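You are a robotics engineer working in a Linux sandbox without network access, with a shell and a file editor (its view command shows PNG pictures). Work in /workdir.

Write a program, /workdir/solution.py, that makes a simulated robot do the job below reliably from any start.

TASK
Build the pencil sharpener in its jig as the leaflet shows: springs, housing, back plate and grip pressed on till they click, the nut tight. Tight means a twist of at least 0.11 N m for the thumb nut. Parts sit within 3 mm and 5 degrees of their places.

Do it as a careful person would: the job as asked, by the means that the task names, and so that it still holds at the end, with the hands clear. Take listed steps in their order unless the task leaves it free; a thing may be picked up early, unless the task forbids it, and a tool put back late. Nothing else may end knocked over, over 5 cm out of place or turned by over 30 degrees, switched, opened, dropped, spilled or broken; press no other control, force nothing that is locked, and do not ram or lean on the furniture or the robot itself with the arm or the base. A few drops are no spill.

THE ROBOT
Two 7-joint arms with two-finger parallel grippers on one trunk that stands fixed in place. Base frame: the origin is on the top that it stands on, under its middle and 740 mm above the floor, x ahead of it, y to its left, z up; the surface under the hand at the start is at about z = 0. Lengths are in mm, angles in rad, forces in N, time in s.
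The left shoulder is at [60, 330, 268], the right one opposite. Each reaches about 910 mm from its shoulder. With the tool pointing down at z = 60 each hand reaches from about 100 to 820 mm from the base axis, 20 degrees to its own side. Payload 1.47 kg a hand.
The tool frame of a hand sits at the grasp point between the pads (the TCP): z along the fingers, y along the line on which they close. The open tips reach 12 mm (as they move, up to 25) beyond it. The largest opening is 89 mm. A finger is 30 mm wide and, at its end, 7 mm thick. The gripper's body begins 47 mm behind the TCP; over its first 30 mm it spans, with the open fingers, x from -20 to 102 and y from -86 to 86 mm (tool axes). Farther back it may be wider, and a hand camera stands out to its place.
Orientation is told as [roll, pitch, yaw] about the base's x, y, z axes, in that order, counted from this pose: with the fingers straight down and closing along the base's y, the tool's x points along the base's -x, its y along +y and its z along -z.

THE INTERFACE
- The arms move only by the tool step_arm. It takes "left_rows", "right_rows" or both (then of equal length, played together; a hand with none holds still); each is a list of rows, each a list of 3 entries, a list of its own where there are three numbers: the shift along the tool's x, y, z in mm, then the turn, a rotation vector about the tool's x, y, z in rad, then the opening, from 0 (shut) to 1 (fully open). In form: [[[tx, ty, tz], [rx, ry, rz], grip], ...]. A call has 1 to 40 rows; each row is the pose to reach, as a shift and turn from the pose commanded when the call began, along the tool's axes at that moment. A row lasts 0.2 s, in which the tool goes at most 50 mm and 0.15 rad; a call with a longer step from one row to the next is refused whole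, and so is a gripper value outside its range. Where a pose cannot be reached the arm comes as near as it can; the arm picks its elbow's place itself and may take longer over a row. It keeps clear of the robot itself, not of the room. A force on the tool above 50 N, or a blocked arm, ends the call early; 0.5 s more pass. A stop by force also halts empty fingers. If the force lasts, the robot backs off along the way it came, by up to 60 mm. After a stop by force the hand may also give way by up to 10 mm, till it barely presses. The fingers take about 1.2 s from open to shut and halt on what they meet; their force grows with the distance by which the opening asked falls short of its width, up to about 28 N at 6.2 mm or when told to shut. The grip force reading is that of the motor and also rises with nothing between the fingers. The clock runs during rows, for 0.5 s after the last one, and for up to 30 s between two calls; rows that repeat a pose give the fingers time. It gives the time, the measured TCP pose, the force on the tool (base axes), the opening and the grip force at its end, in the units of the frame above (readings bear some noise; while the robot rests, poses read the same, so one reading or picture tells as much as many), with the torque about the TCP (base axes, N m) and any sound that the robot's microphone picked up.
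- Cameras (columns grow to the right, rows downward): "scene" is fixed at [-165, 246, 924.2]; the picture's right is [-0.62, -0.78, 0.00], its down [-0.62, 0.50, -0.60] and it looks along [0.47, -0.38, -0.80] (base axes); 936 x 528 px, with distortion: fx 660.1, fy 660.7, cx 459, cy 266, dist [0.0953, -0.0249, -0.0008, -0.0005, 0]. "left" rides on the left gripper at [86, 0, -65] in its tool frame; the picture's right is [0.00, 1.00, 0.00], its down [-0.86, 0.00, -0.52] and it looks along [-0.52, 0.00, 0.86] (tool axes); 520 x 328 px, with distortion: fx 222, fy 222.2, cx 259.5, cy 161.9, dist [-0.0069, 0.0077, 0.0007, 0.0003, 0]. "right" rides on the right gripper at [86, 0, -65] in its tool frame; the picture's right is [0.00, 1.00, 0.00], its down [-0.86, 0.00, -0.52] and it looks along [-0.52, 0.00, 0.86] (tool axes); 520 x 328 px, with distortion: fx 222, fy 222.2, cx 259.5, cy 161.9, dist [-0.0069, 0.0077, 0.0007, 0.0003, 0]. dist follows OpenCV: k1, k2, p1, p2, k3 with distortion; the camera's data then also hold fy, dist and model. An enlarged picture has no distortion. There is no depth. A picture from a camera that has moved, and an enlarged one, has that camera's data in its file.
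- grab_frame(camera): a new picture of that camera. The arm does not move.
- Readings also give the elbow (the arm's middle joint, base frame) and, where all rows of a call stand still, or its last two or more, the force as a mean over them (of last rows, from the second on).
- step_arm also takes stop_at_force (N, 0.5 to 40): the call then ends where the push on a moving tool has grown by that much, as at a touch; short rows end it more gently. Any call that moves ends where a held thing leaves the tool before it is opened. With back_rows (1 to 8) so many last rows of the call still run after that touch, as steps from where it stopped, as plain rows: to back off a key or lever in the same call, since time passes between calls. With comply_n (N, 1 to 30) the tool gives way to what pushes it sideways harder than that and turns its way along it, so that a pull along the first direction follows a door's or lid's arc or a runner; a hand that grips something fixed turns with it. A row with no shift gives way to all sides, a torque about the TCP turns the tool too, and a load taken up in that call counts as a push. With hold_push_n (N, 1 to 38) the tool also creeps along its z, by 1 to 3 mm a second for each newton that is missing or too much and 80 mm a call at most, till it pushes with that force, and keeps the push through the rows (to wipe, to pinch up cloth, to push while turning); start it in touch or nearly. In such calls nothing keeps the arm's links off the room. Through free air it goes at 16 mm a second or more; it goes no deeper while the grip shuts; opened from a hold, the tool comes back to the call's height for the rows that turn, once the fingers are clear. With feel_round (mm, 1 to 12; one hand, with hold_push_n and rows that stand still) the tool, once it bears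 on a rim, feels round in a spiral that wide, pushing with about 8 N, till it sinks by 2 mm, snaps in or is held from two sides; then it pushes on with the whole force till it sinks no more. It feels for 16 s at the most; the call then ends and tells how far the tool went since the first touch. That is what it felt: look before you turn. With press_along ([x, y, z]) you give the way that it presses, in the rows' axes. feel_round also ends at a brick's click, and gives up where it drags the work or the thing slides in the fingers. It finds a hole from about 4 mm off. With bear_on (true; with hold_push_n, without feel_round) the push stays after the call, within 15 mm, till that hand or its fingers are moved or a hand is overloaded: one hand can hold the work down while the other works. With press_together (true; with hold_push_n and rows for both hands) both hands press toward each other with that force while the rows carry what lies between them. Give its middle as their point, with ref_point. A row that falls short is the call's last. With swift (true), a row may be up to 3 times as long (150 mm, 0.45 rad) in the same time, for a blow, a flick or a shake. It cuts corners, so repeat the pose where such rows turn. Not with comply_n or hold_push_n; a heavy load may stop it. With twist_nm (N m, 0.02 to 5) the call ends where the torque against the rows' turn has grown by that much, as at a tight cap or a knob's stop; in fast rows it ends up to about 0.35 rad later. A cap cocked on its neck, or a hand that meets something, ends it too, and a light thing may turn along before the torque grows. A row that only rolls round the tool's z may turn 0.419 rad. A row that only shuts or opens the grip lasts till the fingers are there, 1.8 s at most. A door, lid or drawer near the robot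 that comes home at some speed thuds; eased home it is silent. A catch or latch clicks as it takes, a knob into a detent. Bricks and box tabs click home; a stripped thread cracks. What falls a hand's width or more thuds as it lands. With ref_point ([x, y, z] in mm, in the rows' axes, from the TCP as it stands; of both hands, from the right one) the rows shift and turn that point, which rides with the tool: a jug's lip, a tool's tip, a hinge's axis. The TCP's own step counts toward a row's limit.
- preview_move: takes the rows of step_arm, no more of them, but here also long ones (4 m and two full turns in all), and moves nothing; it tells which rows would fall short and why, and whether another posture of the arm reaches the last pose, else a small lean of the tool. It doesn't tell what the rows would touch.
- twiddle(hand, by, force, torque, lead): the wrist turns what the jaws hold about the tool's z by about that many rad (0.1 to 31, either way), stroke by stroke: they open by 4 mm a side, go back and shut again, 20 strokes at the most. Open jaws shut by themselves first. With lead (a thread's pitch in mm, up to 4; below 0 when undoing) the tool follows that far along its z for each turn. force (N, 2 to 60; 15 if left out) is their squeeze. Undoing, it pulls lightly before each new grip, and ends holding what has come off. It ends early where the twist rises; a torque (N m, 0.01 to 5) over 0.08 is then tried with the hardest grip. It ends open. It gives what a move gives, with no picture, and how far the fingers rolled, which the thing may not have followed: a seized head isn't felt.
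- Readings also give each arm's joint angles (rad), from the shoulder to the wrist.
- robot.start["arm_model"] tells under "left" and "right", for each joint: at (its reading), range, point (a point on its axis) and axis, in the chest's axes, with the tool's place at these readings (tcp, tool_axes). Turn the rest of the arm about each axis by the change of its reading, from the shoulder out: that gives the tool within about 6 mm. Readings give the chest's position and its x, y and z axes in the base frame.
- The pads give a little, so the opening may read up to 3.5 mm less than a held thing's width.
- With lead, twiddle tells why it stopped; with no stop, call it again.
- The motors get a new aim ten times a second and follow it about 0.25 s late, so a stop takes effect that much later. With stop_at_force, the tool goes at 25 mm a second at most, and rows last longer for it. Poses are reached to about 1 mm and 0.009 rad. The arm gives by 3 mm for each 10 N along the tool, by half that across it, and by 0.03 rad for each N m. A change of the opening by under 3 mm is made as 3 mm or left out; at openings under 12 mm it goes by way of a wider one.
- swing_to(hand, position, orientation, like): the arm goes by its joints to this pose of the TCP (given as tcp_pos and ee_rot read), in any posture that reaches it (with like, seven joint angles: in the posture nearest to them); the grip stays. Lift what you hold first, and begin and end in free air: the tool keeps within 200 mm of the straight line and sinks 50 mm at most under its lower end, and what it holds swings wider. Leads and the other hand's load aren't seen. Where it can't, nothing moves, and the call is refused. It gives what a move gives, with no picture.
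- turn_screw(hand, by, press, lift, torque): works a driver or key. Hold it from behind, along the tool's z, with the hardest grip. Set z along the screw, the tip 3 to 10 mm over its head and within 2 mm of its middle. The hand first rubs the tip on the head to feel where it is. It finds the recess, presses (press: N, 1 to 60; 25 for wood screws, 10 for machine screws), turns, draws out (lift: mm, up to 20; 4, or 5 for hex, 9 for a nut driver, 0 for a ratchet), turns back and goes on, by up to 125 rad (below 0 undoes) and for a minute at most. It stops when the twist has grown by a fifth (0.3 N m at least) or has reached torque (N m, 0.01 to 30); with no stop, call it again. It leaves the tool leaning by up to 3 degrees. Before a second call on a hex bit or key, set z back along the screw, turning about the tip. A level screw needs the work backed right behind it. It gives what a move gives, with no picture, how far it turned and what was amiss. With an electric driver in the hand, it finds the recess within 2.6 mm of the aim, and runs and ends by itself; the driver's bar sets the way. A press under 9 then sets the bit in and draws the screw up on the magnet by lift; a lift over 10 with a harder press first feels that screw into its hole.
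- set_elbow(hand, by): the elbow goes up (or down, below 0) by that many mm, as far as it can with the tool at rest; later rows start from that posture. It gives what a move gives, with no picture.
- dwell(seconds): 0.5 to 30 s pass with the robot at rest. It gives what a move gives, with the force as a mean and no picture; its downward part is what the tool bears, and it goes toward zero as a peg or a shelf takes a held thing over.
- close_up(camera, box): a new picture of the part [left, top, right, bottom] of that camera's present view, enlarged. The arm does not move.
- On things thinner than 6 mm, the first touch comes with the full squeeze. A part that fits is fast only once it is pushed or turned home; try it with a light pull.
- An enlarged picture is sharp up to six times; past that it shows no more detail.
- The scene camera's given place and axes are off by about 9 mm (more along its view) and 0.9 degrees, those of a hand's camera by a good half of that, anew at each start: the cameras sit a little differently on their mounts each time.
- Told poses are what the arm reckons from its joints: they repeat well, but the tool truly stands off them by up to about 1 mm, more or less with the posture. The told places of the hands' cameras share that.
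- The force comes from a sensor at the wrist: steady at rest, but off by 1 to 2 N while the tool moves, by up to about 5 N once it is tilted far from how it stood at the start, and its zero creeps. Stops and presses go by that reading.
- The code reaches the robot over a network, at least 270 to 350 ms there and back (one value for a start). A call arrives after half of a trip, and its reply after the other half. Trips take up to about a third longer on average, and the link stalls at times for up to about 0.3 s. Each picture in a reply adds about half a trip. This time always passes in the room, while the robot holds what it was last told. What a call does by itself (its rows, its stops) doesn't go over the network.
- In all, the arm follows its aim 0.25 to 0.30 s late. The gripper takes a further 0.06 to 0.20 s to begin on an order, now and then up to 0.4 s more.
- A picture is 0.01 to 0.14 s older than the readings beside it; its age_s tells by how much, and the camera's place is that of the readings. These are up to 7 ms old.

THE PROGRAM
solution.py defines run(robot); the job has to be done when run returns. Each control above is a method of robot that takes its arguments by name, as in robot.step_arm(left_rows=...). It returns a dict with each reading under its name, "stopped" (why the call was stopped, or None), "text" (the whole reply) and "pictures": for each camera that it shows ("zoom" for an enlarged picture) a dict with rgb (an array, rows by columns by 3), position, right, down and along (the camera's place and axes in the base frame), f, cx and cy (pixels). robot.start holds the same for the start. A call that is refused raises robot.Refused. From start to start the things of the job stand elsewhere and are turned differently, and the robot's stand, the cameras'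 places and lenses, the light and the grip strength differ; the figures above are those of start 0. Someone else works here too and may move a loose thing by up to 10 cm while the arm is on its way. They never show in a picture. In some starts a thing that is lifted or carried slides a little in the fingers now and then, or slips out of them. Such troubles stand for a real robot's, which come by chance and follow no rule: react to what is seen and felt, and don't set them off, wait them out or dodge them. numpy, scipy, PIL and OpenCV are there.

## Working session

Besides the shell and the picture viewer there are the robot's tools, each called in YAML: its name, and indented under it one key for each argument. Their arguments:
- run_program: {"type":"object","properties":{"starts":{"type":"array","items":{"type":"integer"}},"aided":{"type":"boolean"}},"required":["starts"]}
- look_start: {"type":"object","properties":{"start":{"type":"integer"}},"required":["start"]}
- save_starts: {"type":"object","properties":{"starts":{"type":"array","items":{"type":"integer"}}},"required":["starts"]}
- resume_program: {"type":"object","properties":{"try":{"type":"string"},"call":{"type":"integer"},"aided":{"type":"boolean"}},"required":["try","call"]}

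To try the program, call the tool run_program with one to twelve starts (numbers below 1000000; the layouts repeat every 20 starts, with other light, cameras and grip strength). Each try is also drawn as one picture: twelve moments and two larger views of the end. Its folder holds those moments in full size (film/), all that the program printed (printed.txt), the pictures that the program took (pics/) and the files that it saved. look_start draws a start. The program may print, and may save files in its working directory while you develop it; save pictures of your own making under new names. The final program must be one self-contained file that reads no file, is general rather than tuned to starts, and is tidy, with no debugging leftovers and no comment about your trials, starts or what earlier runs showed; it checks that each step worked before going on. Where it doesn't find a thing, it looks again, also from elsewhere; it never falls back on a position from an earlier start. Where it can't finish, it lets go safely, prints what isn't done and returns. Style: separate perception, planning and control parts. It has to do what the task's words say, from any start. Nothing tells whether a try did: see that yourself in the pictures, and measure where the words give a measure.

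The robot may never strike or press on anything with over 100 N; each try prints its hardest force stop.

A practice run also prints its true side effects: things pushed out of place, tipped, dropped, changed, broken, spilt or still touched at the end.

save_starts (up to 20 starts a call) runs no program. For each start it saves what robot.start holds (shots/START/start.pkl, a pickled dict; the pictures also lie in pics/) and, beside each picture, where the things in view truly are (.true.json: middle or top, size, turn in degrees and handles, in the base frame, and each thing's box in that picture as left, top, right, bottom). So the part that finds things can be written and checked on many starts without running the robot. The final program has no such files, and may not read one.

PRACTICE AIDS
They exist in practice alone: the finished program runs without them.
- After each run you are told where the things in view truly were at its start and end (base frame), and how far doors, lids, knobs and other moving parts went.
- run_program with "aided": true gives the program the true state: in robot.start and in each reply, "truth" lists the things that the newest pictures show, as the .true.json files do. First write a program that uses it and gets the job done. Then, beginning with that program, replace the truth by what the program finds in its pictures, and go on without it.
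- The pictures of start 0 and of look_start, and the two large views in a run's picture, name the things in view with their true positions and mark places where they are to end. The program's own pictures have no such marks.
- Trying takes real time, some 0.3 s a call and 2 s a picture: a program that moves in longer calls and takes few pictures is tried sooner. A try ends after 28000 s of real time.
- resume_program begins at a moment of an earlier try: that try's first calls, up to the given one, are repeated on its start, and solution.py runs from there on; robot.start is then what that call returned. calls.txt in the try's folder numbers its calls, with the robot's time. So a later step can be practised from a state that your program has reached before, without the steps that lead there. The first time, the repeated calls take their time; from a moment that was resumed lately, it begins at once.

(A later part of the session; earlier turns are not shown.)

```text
truly, at the end (base frame, mm): chuck middle [134.0, -144.0, 23.0], turned -78.0 degrees; front plate middle [150.0, 137.0, 29.0], turned -73.0 degrees; bush middle [182.0, -279.0, 7.0], turned -96.0 degrees; spindle middle [350.0, -306.0, 44.0], turned -93.0 degrees; fluted roller middle [348.0, -357.0, 26.0], turned -93.0 degrees; ring gear middle [215.0, -413.0, 4.0], turned -30.0 degrees; clear drawer middle [139.0, -38.0, 27.0], turned -105.0 degrees; collar middle [145.0, -241.0, 4.0], turned -78.0 degrees; crank middle [282.0, -451.0, 12.0], turned -89.0 degrees; feed spring middle [345.0, -402.0, 27.0], turned -93.0 degrees; feed spring middle [343.0, -447.0, 27.0], turned -93.0 degrees; housing middle [385.0, 237.0, 26.0], turned -55.0 degrees; back plate middle [343.0, -23.0, 6.0], turned -11.0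 degrees; thumb nut middle [148.0, -507.0, 7.0], turned -103.0 degrees; crank grip middle [400.0, -526.0, 13.0], turned -94.0 degrees; pegged block middle [347.0, -372.0, 12.0], turned -93.0 degrees
travel [320.00 329.90 600.00 | 0.000 0.000 3.142] 1 7.6 [-0.012 -0.264  0.009  1.126  0.002  2.279 -0.005] 8.3
travel [300.00 0.00 330.00 | 0.000 0.000 3.142] 2 17.1 [ 0.894 -0.241  0.044  2.     0.01   1.382  0.935] 6.1
6.4735541343688965 [('[302.24 -171.15 3.06 | -0.000 0.000 0.004]', 0.73), ('[260.00 -171.37 2.93 | -0.000 -0.000 -3.136]', 0.31), ('[311.67 -178.15 -1.06 | -0.000 -0.000 1.580]', 0.2), ('[318.92 -218.20 0.14 | 0.000 -0.000 -1.467]', 0.13)]
travel [282.24 -171.24 330.40 | 0.000 0.000 0.004] 1 30.8 [ 0.642 -0.709 -0.016  2.353 -0.01   1.496 -2.515] 9.0
leaflet [539.13 -57.56 0.40 | -0.000 -0.000 0.160] 0.7751149535179138 10.876182556152344 {'name': 'leaflet', 'centre': [541.0, -64.0, 133.0], 'size': [420.0, 193.0, 265.0], 'yaw': -81.0, 'tilt': 0, 'foot_top_z': [0.0, 265.0]}
travel [280.68 -41.24 160.40 | -0.000 -0.000 -3.137] 1 42.8 [ 0.876 -0.265  0.04   2.522  0.016  0.885  0.901] 8.2
travel [281.81 -301.24 160.40 | -0.000 -0.000 -3.137] 1 48.1 [ 0.127 -0.878  0.003  2.925  0.002  1.094  0.124] 3.7
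travel [281.24 -171.24 160.40 | 0.000 0.000 1.464] 1 54.6 [ 0.583 -0.632  0.038  2.798  0.028  0.977  2.272] 4.6
travel [281.24 -171.24 160.40 | 0.000 0.000 3.014] 1 60.4 [ 0.607 -0.63   0.019  2.798  0.01   0.977  0.742] 4.0
travel [281.24 -171.24 160.40 | -0.000 -0.000 -1.719] 1 66.2 [ 0.62  -0.628  0.002  2.796  0.003  0.976 -0.803] 3.7
travel [281.24 -171.24 160.40 | 0.000 0.000 -0.169] 1 72.1 [ 0.63  -0.63  -0.007  2.798 -0.005  0.974 -2.346] 3.3
cal [296.65 -169.86 0.40 | 0.002 -0.002 -0.001] 0.7165014283971114 [-1.74 2.14 6.15 | 0.002 -0.001 0.006]
vp 1.892564058303833 161.51492984657324
travel [460.00 -330.10 330.00 | 0.000 0.000 3.142] 1 83.5 [-0.03  -0.269  0.021  2.026  0.012  1.386 -0.014] 6.6
vp 1.633845329284668 40.85200087890637
travel [422.29 42.93 330.00 | 0.000 0.000 2.742] 1 92.9 [ 0.75   0.141  0.054  1.58  -0.009  1.419  1.204] 4.7
vp 1.4561991691589355 23.55860296822195
travel [327.11 -443.03 330.00 | 0.000 0.000 2.742] 1 102.2 [-0.386 -0.648 -0.007  2.318 -0.009  1.47   0.009] 4.7

start 17: the program ran to its end; ended at 107 s after 69 calls; force stops 0; side effects: none; picture: runs/031_start17/film.png
truly, at the start (base frame, mm): chuck middle [221.0, 2.0, 23.0], turned -105.0 degrees; front plate middle [291.0, 199.0, 29.0], turned -75.0 degrees; bush middle [174.0, -197.0, 7.0], turned -102.0 degrees; spindle middle [313.0, -256.0, 44.0], turned -86.0 degrees; fluted roller middle [317.0, -308.0, 26.0], turned -86.0 degrees; ring gear middle [209.0, -356.0, 4.0], turned -34.0 degrees; clear drawer middle [139.0, 50.0, 27.0], turned -115.0 degrees; collar middle [228.0, -292.0, 4.0], turned -85.0 degrees; crank middle [113.0, -412.0, 12.0], turned -87.0 degrees; feed spring middle [320.0, -353.0, 27.0], turned -86.0 degrees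; feed spring middle [323.0, -398.0, 27.0], turned -86.0 degrees; housing middle [120.0, 167.0, 26.0], turned -69.0 degrees; back plate middle [337.0, 26.0, 6.0], turned -7.0 degrees; thumb nut middle [199.0, -522.0, 7.0], turned -111.0 degrees; crank grip middle [176.0, -455.0, 13.0], turned -81.0 degrees; leaflet middle [545.0, -203.0, 133.0], turned -107.0 degrees
truly, at the end (base frame, mm): chuck middle [221.0, 2.0, 23.0], turned -105.0 degrees; front plate middle [291.0, 199.0, 29.0], turned -75.0 degrees; bush middle [174.0, -197.0, 7.0], turned -102.0 degrees; spindle middle [313.0, -256.0, 44.0], turned -86.0 degrees; fluted roller middle [317.0, -308.0, 26.0], turned -86.0 degrees; ring gear middle [209.0, -356.0, 4.0], turned -34.0 degrees; clear drawer middle [139.0, 50.0, 27.0], turned -115.0 degrees; collar middle [228.0, -292.0, 4.0], turned -85.0 degrees; crank middle [113.0, -412.0, 12.0], turned -87.0 degrees; feed spring middle [320.0, -353.0, 27.0], turned -86.0 degrees; feed spring middle [323.0, -398.0, 27.0], turned -86.0 degrees; housing middle [120.0, 167.0, 26.0], turned -69.0 degrees; back plate middle [337.0, 26.0, 6.0], turned -7.0 degrees; thumb nut middle [199.0, -522.0, 7.0], turned -111.0 degrees; crank grip middle [176.0, -455.0, 13.0], turned -81.0 degrees; pegged block middle [318.0, -323.0, 12.0], turned -86.0 degrees
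travel [320.00 329.90 600.00 | 0.000 0.000 3.142] 1 7.9 [ 0.017 -0.262 -0.009  1.124 -0.007  2.281  0.002] 8.0
travel [300.00 0.00 330.00 | 0.000 0.000 3.142] 2 17.9 [ 0.906 -0.239  0.033  1.998  0.007  1.384  0.937] 7.1
11.291402578353882 [('[290.58 -120.42 -6.74 | 0.000 -0.000 0.001]', 0.69), ('[248.86 -116.74 1.74 | 0.000 0.000 -3.140]', 0.24), ('[124.89 176.27 0.83 | 0.000 -0.000 0.337]', 0.21), ('[87.60 162.41 1.95 | -0.000 0.000 -2.799]', 0.17)]
travel [270.58 -120.44 330.40 | 0.000 0.000 0.001] 1 32.3 [ 0.799 -0.621 -0.014  2.3   -0.005  1.463 -2.354] 7.2
leaflet [545.40 -197.65 0.40 | -0.000 0.000 -0.285] 0.7632391452789307 4.788640737533569 {'name': 'leaflet', 'centre': [545.0, -203.0, 133.0], 'size': [420.0, 193.0, 265.0], 'yaw': -107.0, 'tilt': 0, 'foot_top_z': [0.0, 265.0]}
travel [269.46 9.56 160.40 | -0.000 -0.000 -3.141] 1 44.4 [ 0.915 -0.145  0.105  2.403  0.014  0.885  1.007] 7.8
travel [269.69 -250.44 160.40 | -0.000 -0.000 -3.141] 1 49.7 [ 0.353 -0.881  0.009  2.927  0.009  1.093  0.354] 4.1
travel [269.58 -120.44 160.40 | 0.000 0.000 1.627] 1 55.9 [ 0.74  -0.525  0.047  2.73   0.026  0.937  2.279] 4.4
travel [269.58 -120.44 160.40 | -0.000 -0.000 -3.106] 1 61.7 [ 0.813 -0.524 -0.026  2.73  -0.017  0.935  0.764] 3.4
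travel [269.58 -120.44 160.40 | 0.000 0.000 -1.556] 1 67.6 [ 0.81  -0.525 -0.024  2.731 -0.014  0.934 -0.785] 4.0
travel [269.58 -120.44 160.40 | 0.000 0.000 -0.006] 1 73.5 [ 0.801 -0.525 -0.017  2.731 -0.007  0.932 -2.342] 3.6
cal [295.58 -120.34 0.40 | -0.001 0.000 0.001] 0.7181749778809327 [-1.56 -1.13 -10.39 | -0.002 0.002 0.002]
vp 1.1911845207214355 151.30556769103532
travel [460.00 -330.10 330.00 | 0.000 0.000 3.142] 1 84.9 [ 0.014 -0.267 -0.014  2.025 -0.002  1.384 -0.002] 6.2
vp 1.4374198913574219 45.1066845796228
travel [338.68 -43.16 330.00 | 0.000 0.000 2.742] 1 94.2 [ 0.766 -0.267  0.03   2.026  0.007  1.384  1.192] 4.2
vp 1.519927978515625 25.438684164676154
travel [327.11 -443.03 330.00 | 0.000 0.000 2.742] 1 103.8 [-0.387 -0.648 -0.009  2.316 -0.007  1.471  0.005] 5.0

start 18: the program ran to its end; ended at 110 s after 71 calls; force stops 0; side effects: none; picture: runs/031_start18/film.png
truly, at the start (base frame, mm): chuck middle [117.0, -83.0, 23.0], turned -83.0 degrees; front plate middle [169.0, 103.0, 29.0], turned -83.0 degrees; bush middle [94.0, -225.0, 7.0], turned -86.0 degrees; spindle middle [269.0, -304.0, 44.0], turned -85.0 degrees; fluted roller middle [274.0, -355.0, 26.0], turned -85.0 degrees; ring gear middle [166.0, -389.0, 4.0], turned -96.0 degrees; clear drawer middle [113.0, -5.0, 27.0], turned -75.0 degrees; collar middle [151.0, -329.0, 4.0], turned -110.0 degrees; crank middle [175.0, -493.0, 12.0], turned -74.0 degrees; feed spring middle [278.0, -400.0, 27.0], turned -85.0 degrees; feed spring middle [283.0, -445.0, 27.0], turned -85.0 degrees; housing middle [156.0, 220.0, 26.0], turned -117.0 degrees; back plate middle [261.0, -33.0, 6.0], turned -8.0 degrees; thumb nut middle [187.0, -567.0, 7.0],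 turned -111.0 degrees; crank grip middle [369.0, -539.0, 13.0], turned -86.0 degrees; leaflet middle [462.0, -237.0, 133.0], turned -101.0 degrees
truly, at the end (base frame, mm): chuck middle [117.0, -83.0, 23.0], turned -83.0 degrees; front plate middle [169.0, 103.0, 29.0], turned -83.0 degrees; bush middle [94.0, -225.0, 7.0], turned -86.0 degrees; spindle middle [269.0, -304.0, 44.0], turned -85.0 degrees; fluted roller middle [274.0, -355.0, 26.0], turned -85.0 degrees; ring gear middle [166.0, -389.0, 4.0], turned -96.0 degrees; clear drawer middle [113.0, -5.0, 27.0], turned -75.0 degrees; collar middle [151.0, -329.0, 4.0], turned -110.0 degrees; crank middle [175.0, -493.0, 12.0], turned -74.0 degrees; feed spring middle [278.0, -400.0, 27.0], turned -85.0 degrees; feed spring middle [283.0, -445.0, 27.0], turned -85.0 degrees; housing middle [156.0, 220.0, 26.0], turned -117.0 degrees; back plate middle [261.0, -33.0, 6.0], turned -8.0 degrees; thumb nut middle [187.0, -567.0, 7.0], turned -111.0 degrees; crank grip middle [369.0, -539.0, 13.0], turned -86.0 degrees; pegged block middle [276.0, -370.0, 12.0], turned -85.0 degrees
travel [320.00 330.00 600.00 | 0.000 0.000 3.142] 1 7.2 [-0.005 -0.265  0.002  1.127  0.     2.278 -0.003] 2.9
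travel [300.00 0.00 330.00 | 0.000 0.000 3.142] 3 19.3 [ 0.899 -0.239  0.035  1.998  0.012  1.382  0.932] 8.4
1.3030333518981934 [('[248.12 -165.10 -5.18 | 0.000 -0.000 0.005]', 0.73), ('[204.02 -164.54 -2.88 | 0.000 0.000 -3.133]', 0.27), ('[258.62 -169.97 -0.65 | -0.000 -0.000 1.588]', 0.19), ('[278.87 -163.19 0.13 | -0.000 0.000 -3.130]', 0.19)]
travel [228.12 -165.21 330.40 | 0.000 0.000 0.005] 1 32.5 [ 0.798 -0.84  -0.014  2.419 -0.009  1.564 -2.358] 7.3
leaflet [456.78 -235.54 0.40 | -0.000 0.000 -0.176] 0.776268482208252 3.4621191024780273 {'name': 'leaflet', 'centre': [462.0, -237.0, 133.0], 'size': [420.0, 193.0, 265.0], 'yaw': -101.0, 'tilt': 0, 'foot_top_z': [0.0, 265.0]}
travel [226.45 -35.21 160.40 | -0.000 -0.000 -3.136] 1 44.6 [ 1.    -0.358  0.058  2.604  0.026  0.895  1.03 ] 9.9
travel [227.79 -295.21 160.40 | -0.000 -0.000 -3.136] 1 50.1 [ 0.195 -1.213  0.007  3.042  0.007  1.309  0.188] 3.1
travel [227.12 -165.21 160.40 | 0.000 0.000 1.620] 1 57.0 [ 0.737 -0.819  0.047  2.899  0.035  1.061  2.271] 5.6
travel [227.12 -165.21 160.40 | -0.000 -0.000 -3.113] 1 63.1 [ 0.756 -0.82   0.023  2.899  0.019  1.059  0.733] 4.8
travel [227.12 -165.21 160.40 | 0.000 0.000 -1.563] 1 69.1 [ 0.78  -0.822 -0.003  2.902 -0.002  1.058 -0.796] 5.0
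travel [227.12 -165.21 160.40 | 0.000 0.000 -0.013] 1 75.2 [ 0.806 -0.82  -0.026  2.899 -0.024  1.061 -2.33 ] 5.2
cal [245.55 -169.94 0.40 | -0.001 0.001 -0.001] 0.7231669759602112 [2.51 3.24 -5.10 | -0.004 0.002 0.008]
vp 1.4129068851470947 137.34785683137235
travel [428.42 -485.77 330.00 | 0.000 0.000 2.742] 1 86.5 [-0.374 -0.271 -0.023  2.03  -0.005  1.379  0.002] 8.4
vp 1.4853756427764893 45.30306491538427
travel [338.68 -43.06 330.00 | 0.000 0.000 2.742] 1 95.6 [ 0.768 -0.269  0.03   2.028  0.003  1.381  1.192] 4.4
vp 1.06001615524292 32.92595214667564
travel [262.04 -538.03 330.00 | 0.000 0.000 2.342] 2 106.4 [-0.775 -0.646 -0.019  2.316 -0.01   1.471  0.012] 6.2

start 19: the program ran to its end; ended at 107 s after 70 calls; force stops 0; side effects: none; picture: runs/031_start19/film.png
truly, at the start (base frame, mm): chuck middle [209.0, -3.0, 23.0], turned -89.0 degrees; front plate middle [226.0, 152.0, 29.0], turned -86.0 degrees; bush middle [264.0, -261.0, 7.0], turned -94.0 degrees; spindle middle [416.0, -287.0, 44.0], turned -108.0 degrees; fluted roller middle [400.0, -336.0, 26.0], turned -108.0 degrees; ring gear middle [292.0, -378.0, 4.0], turned -48.0 degrees; clear drawer middle [161.0, 74.0, 27.0], turned -79.0 degrees; collar middle [136.0, -237.0, 4.0], turned -102.0 degrees; crank middle [159.0, -326.0, 12.0], turned -73.0 degrees; feed spring middle [387.0, -378.0, 27.0], turned -108.0 degrees; feed spring middle [373.0, -421.0, 27.0], turned -108.0 degrees; housing middle [314.0, 252.0, 26.0], turned -84.0 degrees; back plate middle [344.0, 21.0, 6.0], turned 21.0 degrees; thumb nut middle [136.0, -413.0, 7.0], turned -83.0 degrees; crank grip middle [229.0, -465.0, 13.0], turned -127.0 degrees; leaflet middle [510.0, -20.0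, 133.0], turned -90.0 degrees
truly, at the end (base frame, mm): chuck middle [209.0, -3.0, 23.0], turned -89.0 degrees; front plate middle [226.0, 152.0, 29.0], turned -86.0 degrees; bush middle [264.0, -261.0, 7.0], turned -94.0 degrees; spindle middle [416.0, -287.0, 44.0], turned -108.0 degrees; fluted roller middle [400.0, -336.0, 26.0], turned -108.0 degrees; ring gear middle [292.0, -378.0, 4.0], turned -48.0 degrees; clear drawer middle [161.0, 74.0, 27.0], turned -79.0 degrees; collar middle [136.0, -237.0, 4.0], turned -102.0 degrees; crank middle [159.0, -326.0, 12.0], turned -73.0 degrees; feed spring middle [387.0, -378.0, 27.0], turned -108.0 degrees; feed spring middle [373.0, -421.0, 27.0], turned -108.0 degrees; housing middle [314.0, 252.0, 26.0], turned -84.0 degrees; back plate middle [344.0, 21.0, 6.0], turned 21.0 degrees; thumb nut middle [136.0, -413.0, 7.0], turned -83.0 degrees; crank grip middle [229.0, -465.0, 13.0], turned -127.0 degrees; pegged block middle [396.0, -350.0, 12.0], turned -108.0 degrees
travel [319.90 330.00 600.00 | 0.000 0.000 3.142] 1 7.1 [ 0.021 -0.262 -0.014  1.122 -0.007  2.281  0.005] 2.9
travel [300.00 0.00 330.00 | 0.000 0.000 3.142] 2 17.4 [ 0.902 -0.244  0.037  2.004  0.007  1.379  0.935] 6.9
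1.192474365234375 [('[293.63 -118.06 4.95 | 0.000 0.000 -0.001]', 0.69), ('[320.71 -118.89 2.14 | 0.000 -0.000 -3.141]', 0.28), ('[251.65 -118.24 0.86 | -0.000 0.000 3.126]', 0.18), ('[302.33 -164.63 0.19 | -0.000 0.000 -1.594]', 0.16)]
travel [273.63 -118.05 330.40 | 0.000 0.000 -0.001] 1 29.8 [ 0.789 -0.607 -0.005  2.29  -0.003  1.456 -2.354] 6.8
leaflet [515.94 -25.65 0.39 | -0.000 0.000 0.003] 0.7750999927520752 2.277630090713501 {'name': 'leaflet', 'centre': [510.0, -20.0, 133.0], 'size': [420.0, 193.0, 265.0], 'yaw': -90.0, 'tilt': 0, 'foot_top_z': [0.0, 265.0]}
travel [272.73 11.95 160.40 | 0.000 0.000 3.141] 1 40.8 [ 0.932 -0.133  0.08   2.393  0.016  0.881  1.002] 8.1
travel [272.53 -248.05 160.40 | 0.000 0.000 3.141] 1 45.9 [ 0.354 -0.857  0.012  2.916  0.012  1.082  0.356] 2.9
travel [272.63 -118.05 160.40 | 0.000 0.000 1.625] 1 53.6 [ 0.742 -0.508  0.044  2.717  0.026  0.935  2.281] 5.5
travel [272.63 -118.05 160.40 | -0.000 -0.000 -3.108] 1 59.2 [ 0.808 -0.51  -0.023  2.719 -0.017  0.932  0.766] 4.3
travel [272.63 -118.05 160.40 | 0.000 0.000 -1.558] 1 64.8 [ 0.789 -0.51  -0.002  2.721 -0.003  0.93  -0.791] 4.0
travel [272.63 -118.05 160.40 | 0.000 0.000 -0.008] 1 70.5 [ 0.815 -0.51  -0.031  2.719 -0.017  0.93  -2.334] 4.8
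cal [295.83 -120.02 0.40 | 0.001 -0.000 -0.000] 0.7247215420418366 [0.07 -0.12 5.65 | 0.011 0.005 -0.001]
vp 2.7051842212677 152.12806140209022
travel [327.01 -217.07 330.00 | 0.000 0.000 -0.342] 1 80.0 [ 0.417 -0.649 -0.012  2.32  -0.009  1.468 -2.389] 7.3
vp 4.857089996337891 50.68352245488951
travel [338.58 -43.06 330.00 | 0.000 0.000 2.742] 1 91.7 [ 0.733 -0.267  0.056  2.025  0.016  1.386  1.18 ] 6.0
vp 1.3817687034606934 31.915873189903916
travel [261.94 -538.03 330.00 | 0.000 0.000 2.342] 2 103.4 [-0.773 -0.644 -0.017  2.314 -0.012  1.473  0.01 ] 6.3
```

```bash
cd /workdir && ls -la . src dev runs 2>/dev/null | head -120 && wc -l src/* && cat dev/build.sh
```

```text
.:
total 116
drwxr-xr-x  9 agent agent  4096 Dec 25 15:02 .
drwxr-xr-x 22 root  root   4096 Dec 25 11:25 ..
drwxr-xr-x  2 agent agent  4096 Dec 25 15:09 dev
drwxr-xr-x  3 agent agent  4096 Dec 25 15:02 old
drwxr-xr-x  2 agent agent  4096 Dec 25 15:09 pics
drwxr-xr-x 54 agent agent  4096 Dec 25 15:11 runs
drwxr-xr-x 22 agent agent  4096 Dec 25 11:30 shots
-rw-r--r--  1 agent agent 73074 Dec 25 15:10 solution.py
drwxr-xr-x  2 agent agent  4096 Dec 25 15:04 src
drwxr-xr-x  3 agent agent  4096 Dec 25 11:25 start0

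dev:
total 116
drwxr-xr-x 2 agent agent  4096 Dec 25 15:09 .
drwxr-xr-x 9 agent agent  4096 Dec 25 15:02 ..
-rw-r--r-- 1 agent agent   176 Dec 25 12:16 X8r.npy
-rw-r--r-- 1 agent agent  3639 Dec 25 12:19 ba.py
-rwxr-xr-x 1 agent agent   107 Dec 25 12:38 build.sh
-rw-r--r-- 1 agent agent  1698 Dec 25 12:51 d_cal.py
-rw-r--r-- 1 agent agent   836 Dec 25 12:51 d_common.py
-rw-r--r-- 1 agent agent 11421 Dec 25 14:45 d_mech.py
-rw-r--r-- 1 agent agent  2983 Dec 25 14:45 d_run.py
-rw-r--r-- 1 agent agent  3389 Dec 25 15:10 d_survey.py
-rw-r--r-- 1 agent agent   928 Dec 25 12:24 lay.py
-rw-r--r-- 1 agent agent   989 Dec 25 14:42 maps.py
-rw-r--r-- 1 agent agent  6286 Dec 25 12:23 models_par.py
-rw-r--r-- 1 agent agent   849 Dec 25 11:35 mont.py
-rw-r--r-- 1 agent agent   194 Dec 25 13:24 off.py
-rw-r--r-- 1 agent agent  1607 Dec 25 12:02 ortho.py
-rw-r--r-- 1 agent agent   855 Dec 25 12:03 prof.py
-rw-r--r-- 1 agent agent   301 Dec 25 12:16 t1.py
-rw-r--r-- 1 agent agent   997 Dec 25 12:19 t2.py
-rw-r--r-- 1 agent agent  1018 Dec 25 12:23 t3.py
-rw-r--r-- 1 agent agent  1123 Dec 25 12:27 t4.py
-rw-r--r-- 1 agent agent   919 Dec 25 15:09 t5.py
-rw-r--r-- 1 agent agent  1987 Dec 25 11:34 x0.py
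-rw-r--r-- 1 agent agent  9172 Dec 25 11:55 x1.py

runs:
total 216
drwxr-xr-x 54 agent agent 4096 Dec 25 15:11 .
drwxr-xr-x  9 agent agent 4096 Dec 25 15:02 ..
drwxr-xr-x  4 agent agent 4096 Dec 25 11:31 002_start0
drwxr-xr-x  4 agent agent 4096 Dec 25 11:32 003_start8
drwxr-xr-x  4 agent agent 4096 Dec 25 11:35 004_start0
drwxr-xr-x  4 agent agent 4096 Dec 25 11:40 005_start10
drwxr-xr-x  4 agent agent 4096 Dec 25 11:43 006_start8
drwxr-xr-x  4 agent agent 4096 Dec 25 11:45 007_start8
drwxr-xr-x  4 agent agent 4096 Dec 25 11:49 008_start8
drwxr-xr-x  4 agent agent 4096 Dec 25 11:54 009_start8
drwxr-xr-x  4 agent agent 4096 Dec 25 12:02 010_start8
drwxr-xr-x  4 agent agent 4096 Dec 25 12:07 011_start8
drwxr-xr-x  4 agent agent 4096 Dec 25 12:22 012_start10
drwxr-xr-x  4 agent agent 4096 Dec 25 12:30 013_start8
drwxr-xr-x  4 agent agent 4096 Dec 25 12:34 014_start8
drwxr-xr-x  4 agent agent 4096 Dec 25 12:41 015_start0
drwxr-xr-x  4 agent agent 4096 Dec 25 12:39 015_start1
drwxr-xr-x  4 agent agent 4096 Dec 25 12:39 015_start2
drwxr-xr-x  4 agent agent 4096 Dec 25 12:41 015_start3
drwxr-xr-x  4 agent agent 4096 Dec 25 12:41 015_start4
drwxr-xr-x  4 agent agent 4096 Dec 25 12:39 015_start5
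drwxr-xr-x  4 agent agent 4096 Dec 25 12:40 015_start6
drwxr-xr-x  4 agent agent 4096 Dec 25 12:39 015_start7
drwxr-xr-x  4 agent agent 4096 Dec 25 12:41 015_start8
drwxr-xr-x  4 agent agent 4096 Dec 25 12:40 015_start9
drwxr-xr-x  4 agent agent 4096 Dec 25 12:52 016_start0
drwxr-xr-x  4 agent agent 4096 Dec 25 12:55 017_start0
drwxr-xr-x  4 agent agent 4096 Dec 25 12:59 018_start0
drwxr-xr-x  4 agent agent 4096 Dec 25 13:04 019_start0
drwxr-xr-x  4 agent agent 4096 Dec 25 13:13 020_start0
drwxr-xr-x  4 agent agent 4096 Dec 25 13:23 021_start0
drwxr-xr-x  4 agent agent 4096 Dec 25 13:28 022_start0
drwxr-xr-x  4 agent agent 4096 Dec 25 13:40 023_start0
drwxr-xr-x  4 agent agent 4096 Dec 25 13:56 024_start0
drwxr-xr-x  4 agent agent 4096 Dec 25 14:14 025_start0
drwxr-xr-x  4 agent agent 4096 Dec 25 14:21 026_start0
drwxr-xr-x  4 agent agent 4096 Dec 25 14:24 027_start0
drwxr-xr-x  4 agent agent 4096 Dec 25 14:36 028_start0
drwxr-xr-x  4 agent agent 4096 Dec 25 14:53 029_start0
drwxr-xr-x  4 agent agent 4096 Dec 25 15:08 030_start0
drwxr-xr-x  4 agent agent 4096 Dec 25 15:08 030_start12
drwxr-xr-x  4 agent agent 4096 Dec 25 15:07 030_start3
drwxr-xr-x  4 agent agent 4096 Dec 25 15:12 031_start1
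drwxr-xr-x  4 agent agent 4096 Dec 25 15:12 031_start13
drwxr-xr-x  4 agent agent 4096 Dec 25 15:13 031_start15
drwxr-xr-x  4 agent agent 4096 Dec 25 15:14 031_start17
drwxr-xr-x  4 agent agent 4096 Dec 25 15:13 031_start18
drwxr-xr-x  4 agent agent 4096 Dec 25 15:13 031_start19
drwxr-xr-x  4 agent agent 4096 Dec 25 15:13 031_start2
drwxr-xr-x  4 agent agent 4096 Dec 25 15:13 031_start3
drwxr-xr-x  4 agent agent 4096 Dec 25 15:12 031_start5
drwxr-xr-x  4 agent agent 4096 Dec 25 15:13 031_start6
drwxr-xr-x  4 agent agent 4096 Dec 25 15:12 031_start7
drwxr-xr-x  4 agent agent 4096 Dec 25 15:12 031_start9

src:
total 92
drwxr-xr-x 2 agent agent  4096 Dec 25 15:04 .
drwxr-xr-x 9 agent agent  4096 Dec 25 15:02 ..
-rw-r--r-- 1 agent agent  3037 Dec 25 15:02 00_head.py
-rw-r--r-- 1 agent agent 10034 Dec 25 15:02 10_shape.py
-rw-r--r-- 1 agent agent 12756 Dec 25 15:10 15_parts.py
-rw-r--r-- 1 agent agent  7740 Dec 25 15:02 20_view.py
-rw-r--r-- 1 agent agent  3716 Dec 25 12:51 30_fit.py
-rw-r--r-- 1 agent agent  6943 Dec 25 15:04 35_search.py
-rw-r--r-- 1 agent agent  2732 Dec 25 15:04 38_world.py
-rw-r--r-- 1 agent agent 13594 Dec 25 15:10 40_plan.py
-rw-r--r-- 1 agent agent  8297 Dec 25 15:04 50_control.py
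  104 src/00_head.py
  208 src/10_shape.py
  311 src/15_parts.py
  154 src/20_view.py
   77 src/30_fit.py
  114 src/35_search.py
   62 src/38_world.py
  246 src/40_plan.py
  179 src/50_control.py
 1455 total
#!/bin/bash
# usage: build.sh [extra dev files appended]
cd /workdir; cat src/[0-9]*.py "$@" > solution.py
```

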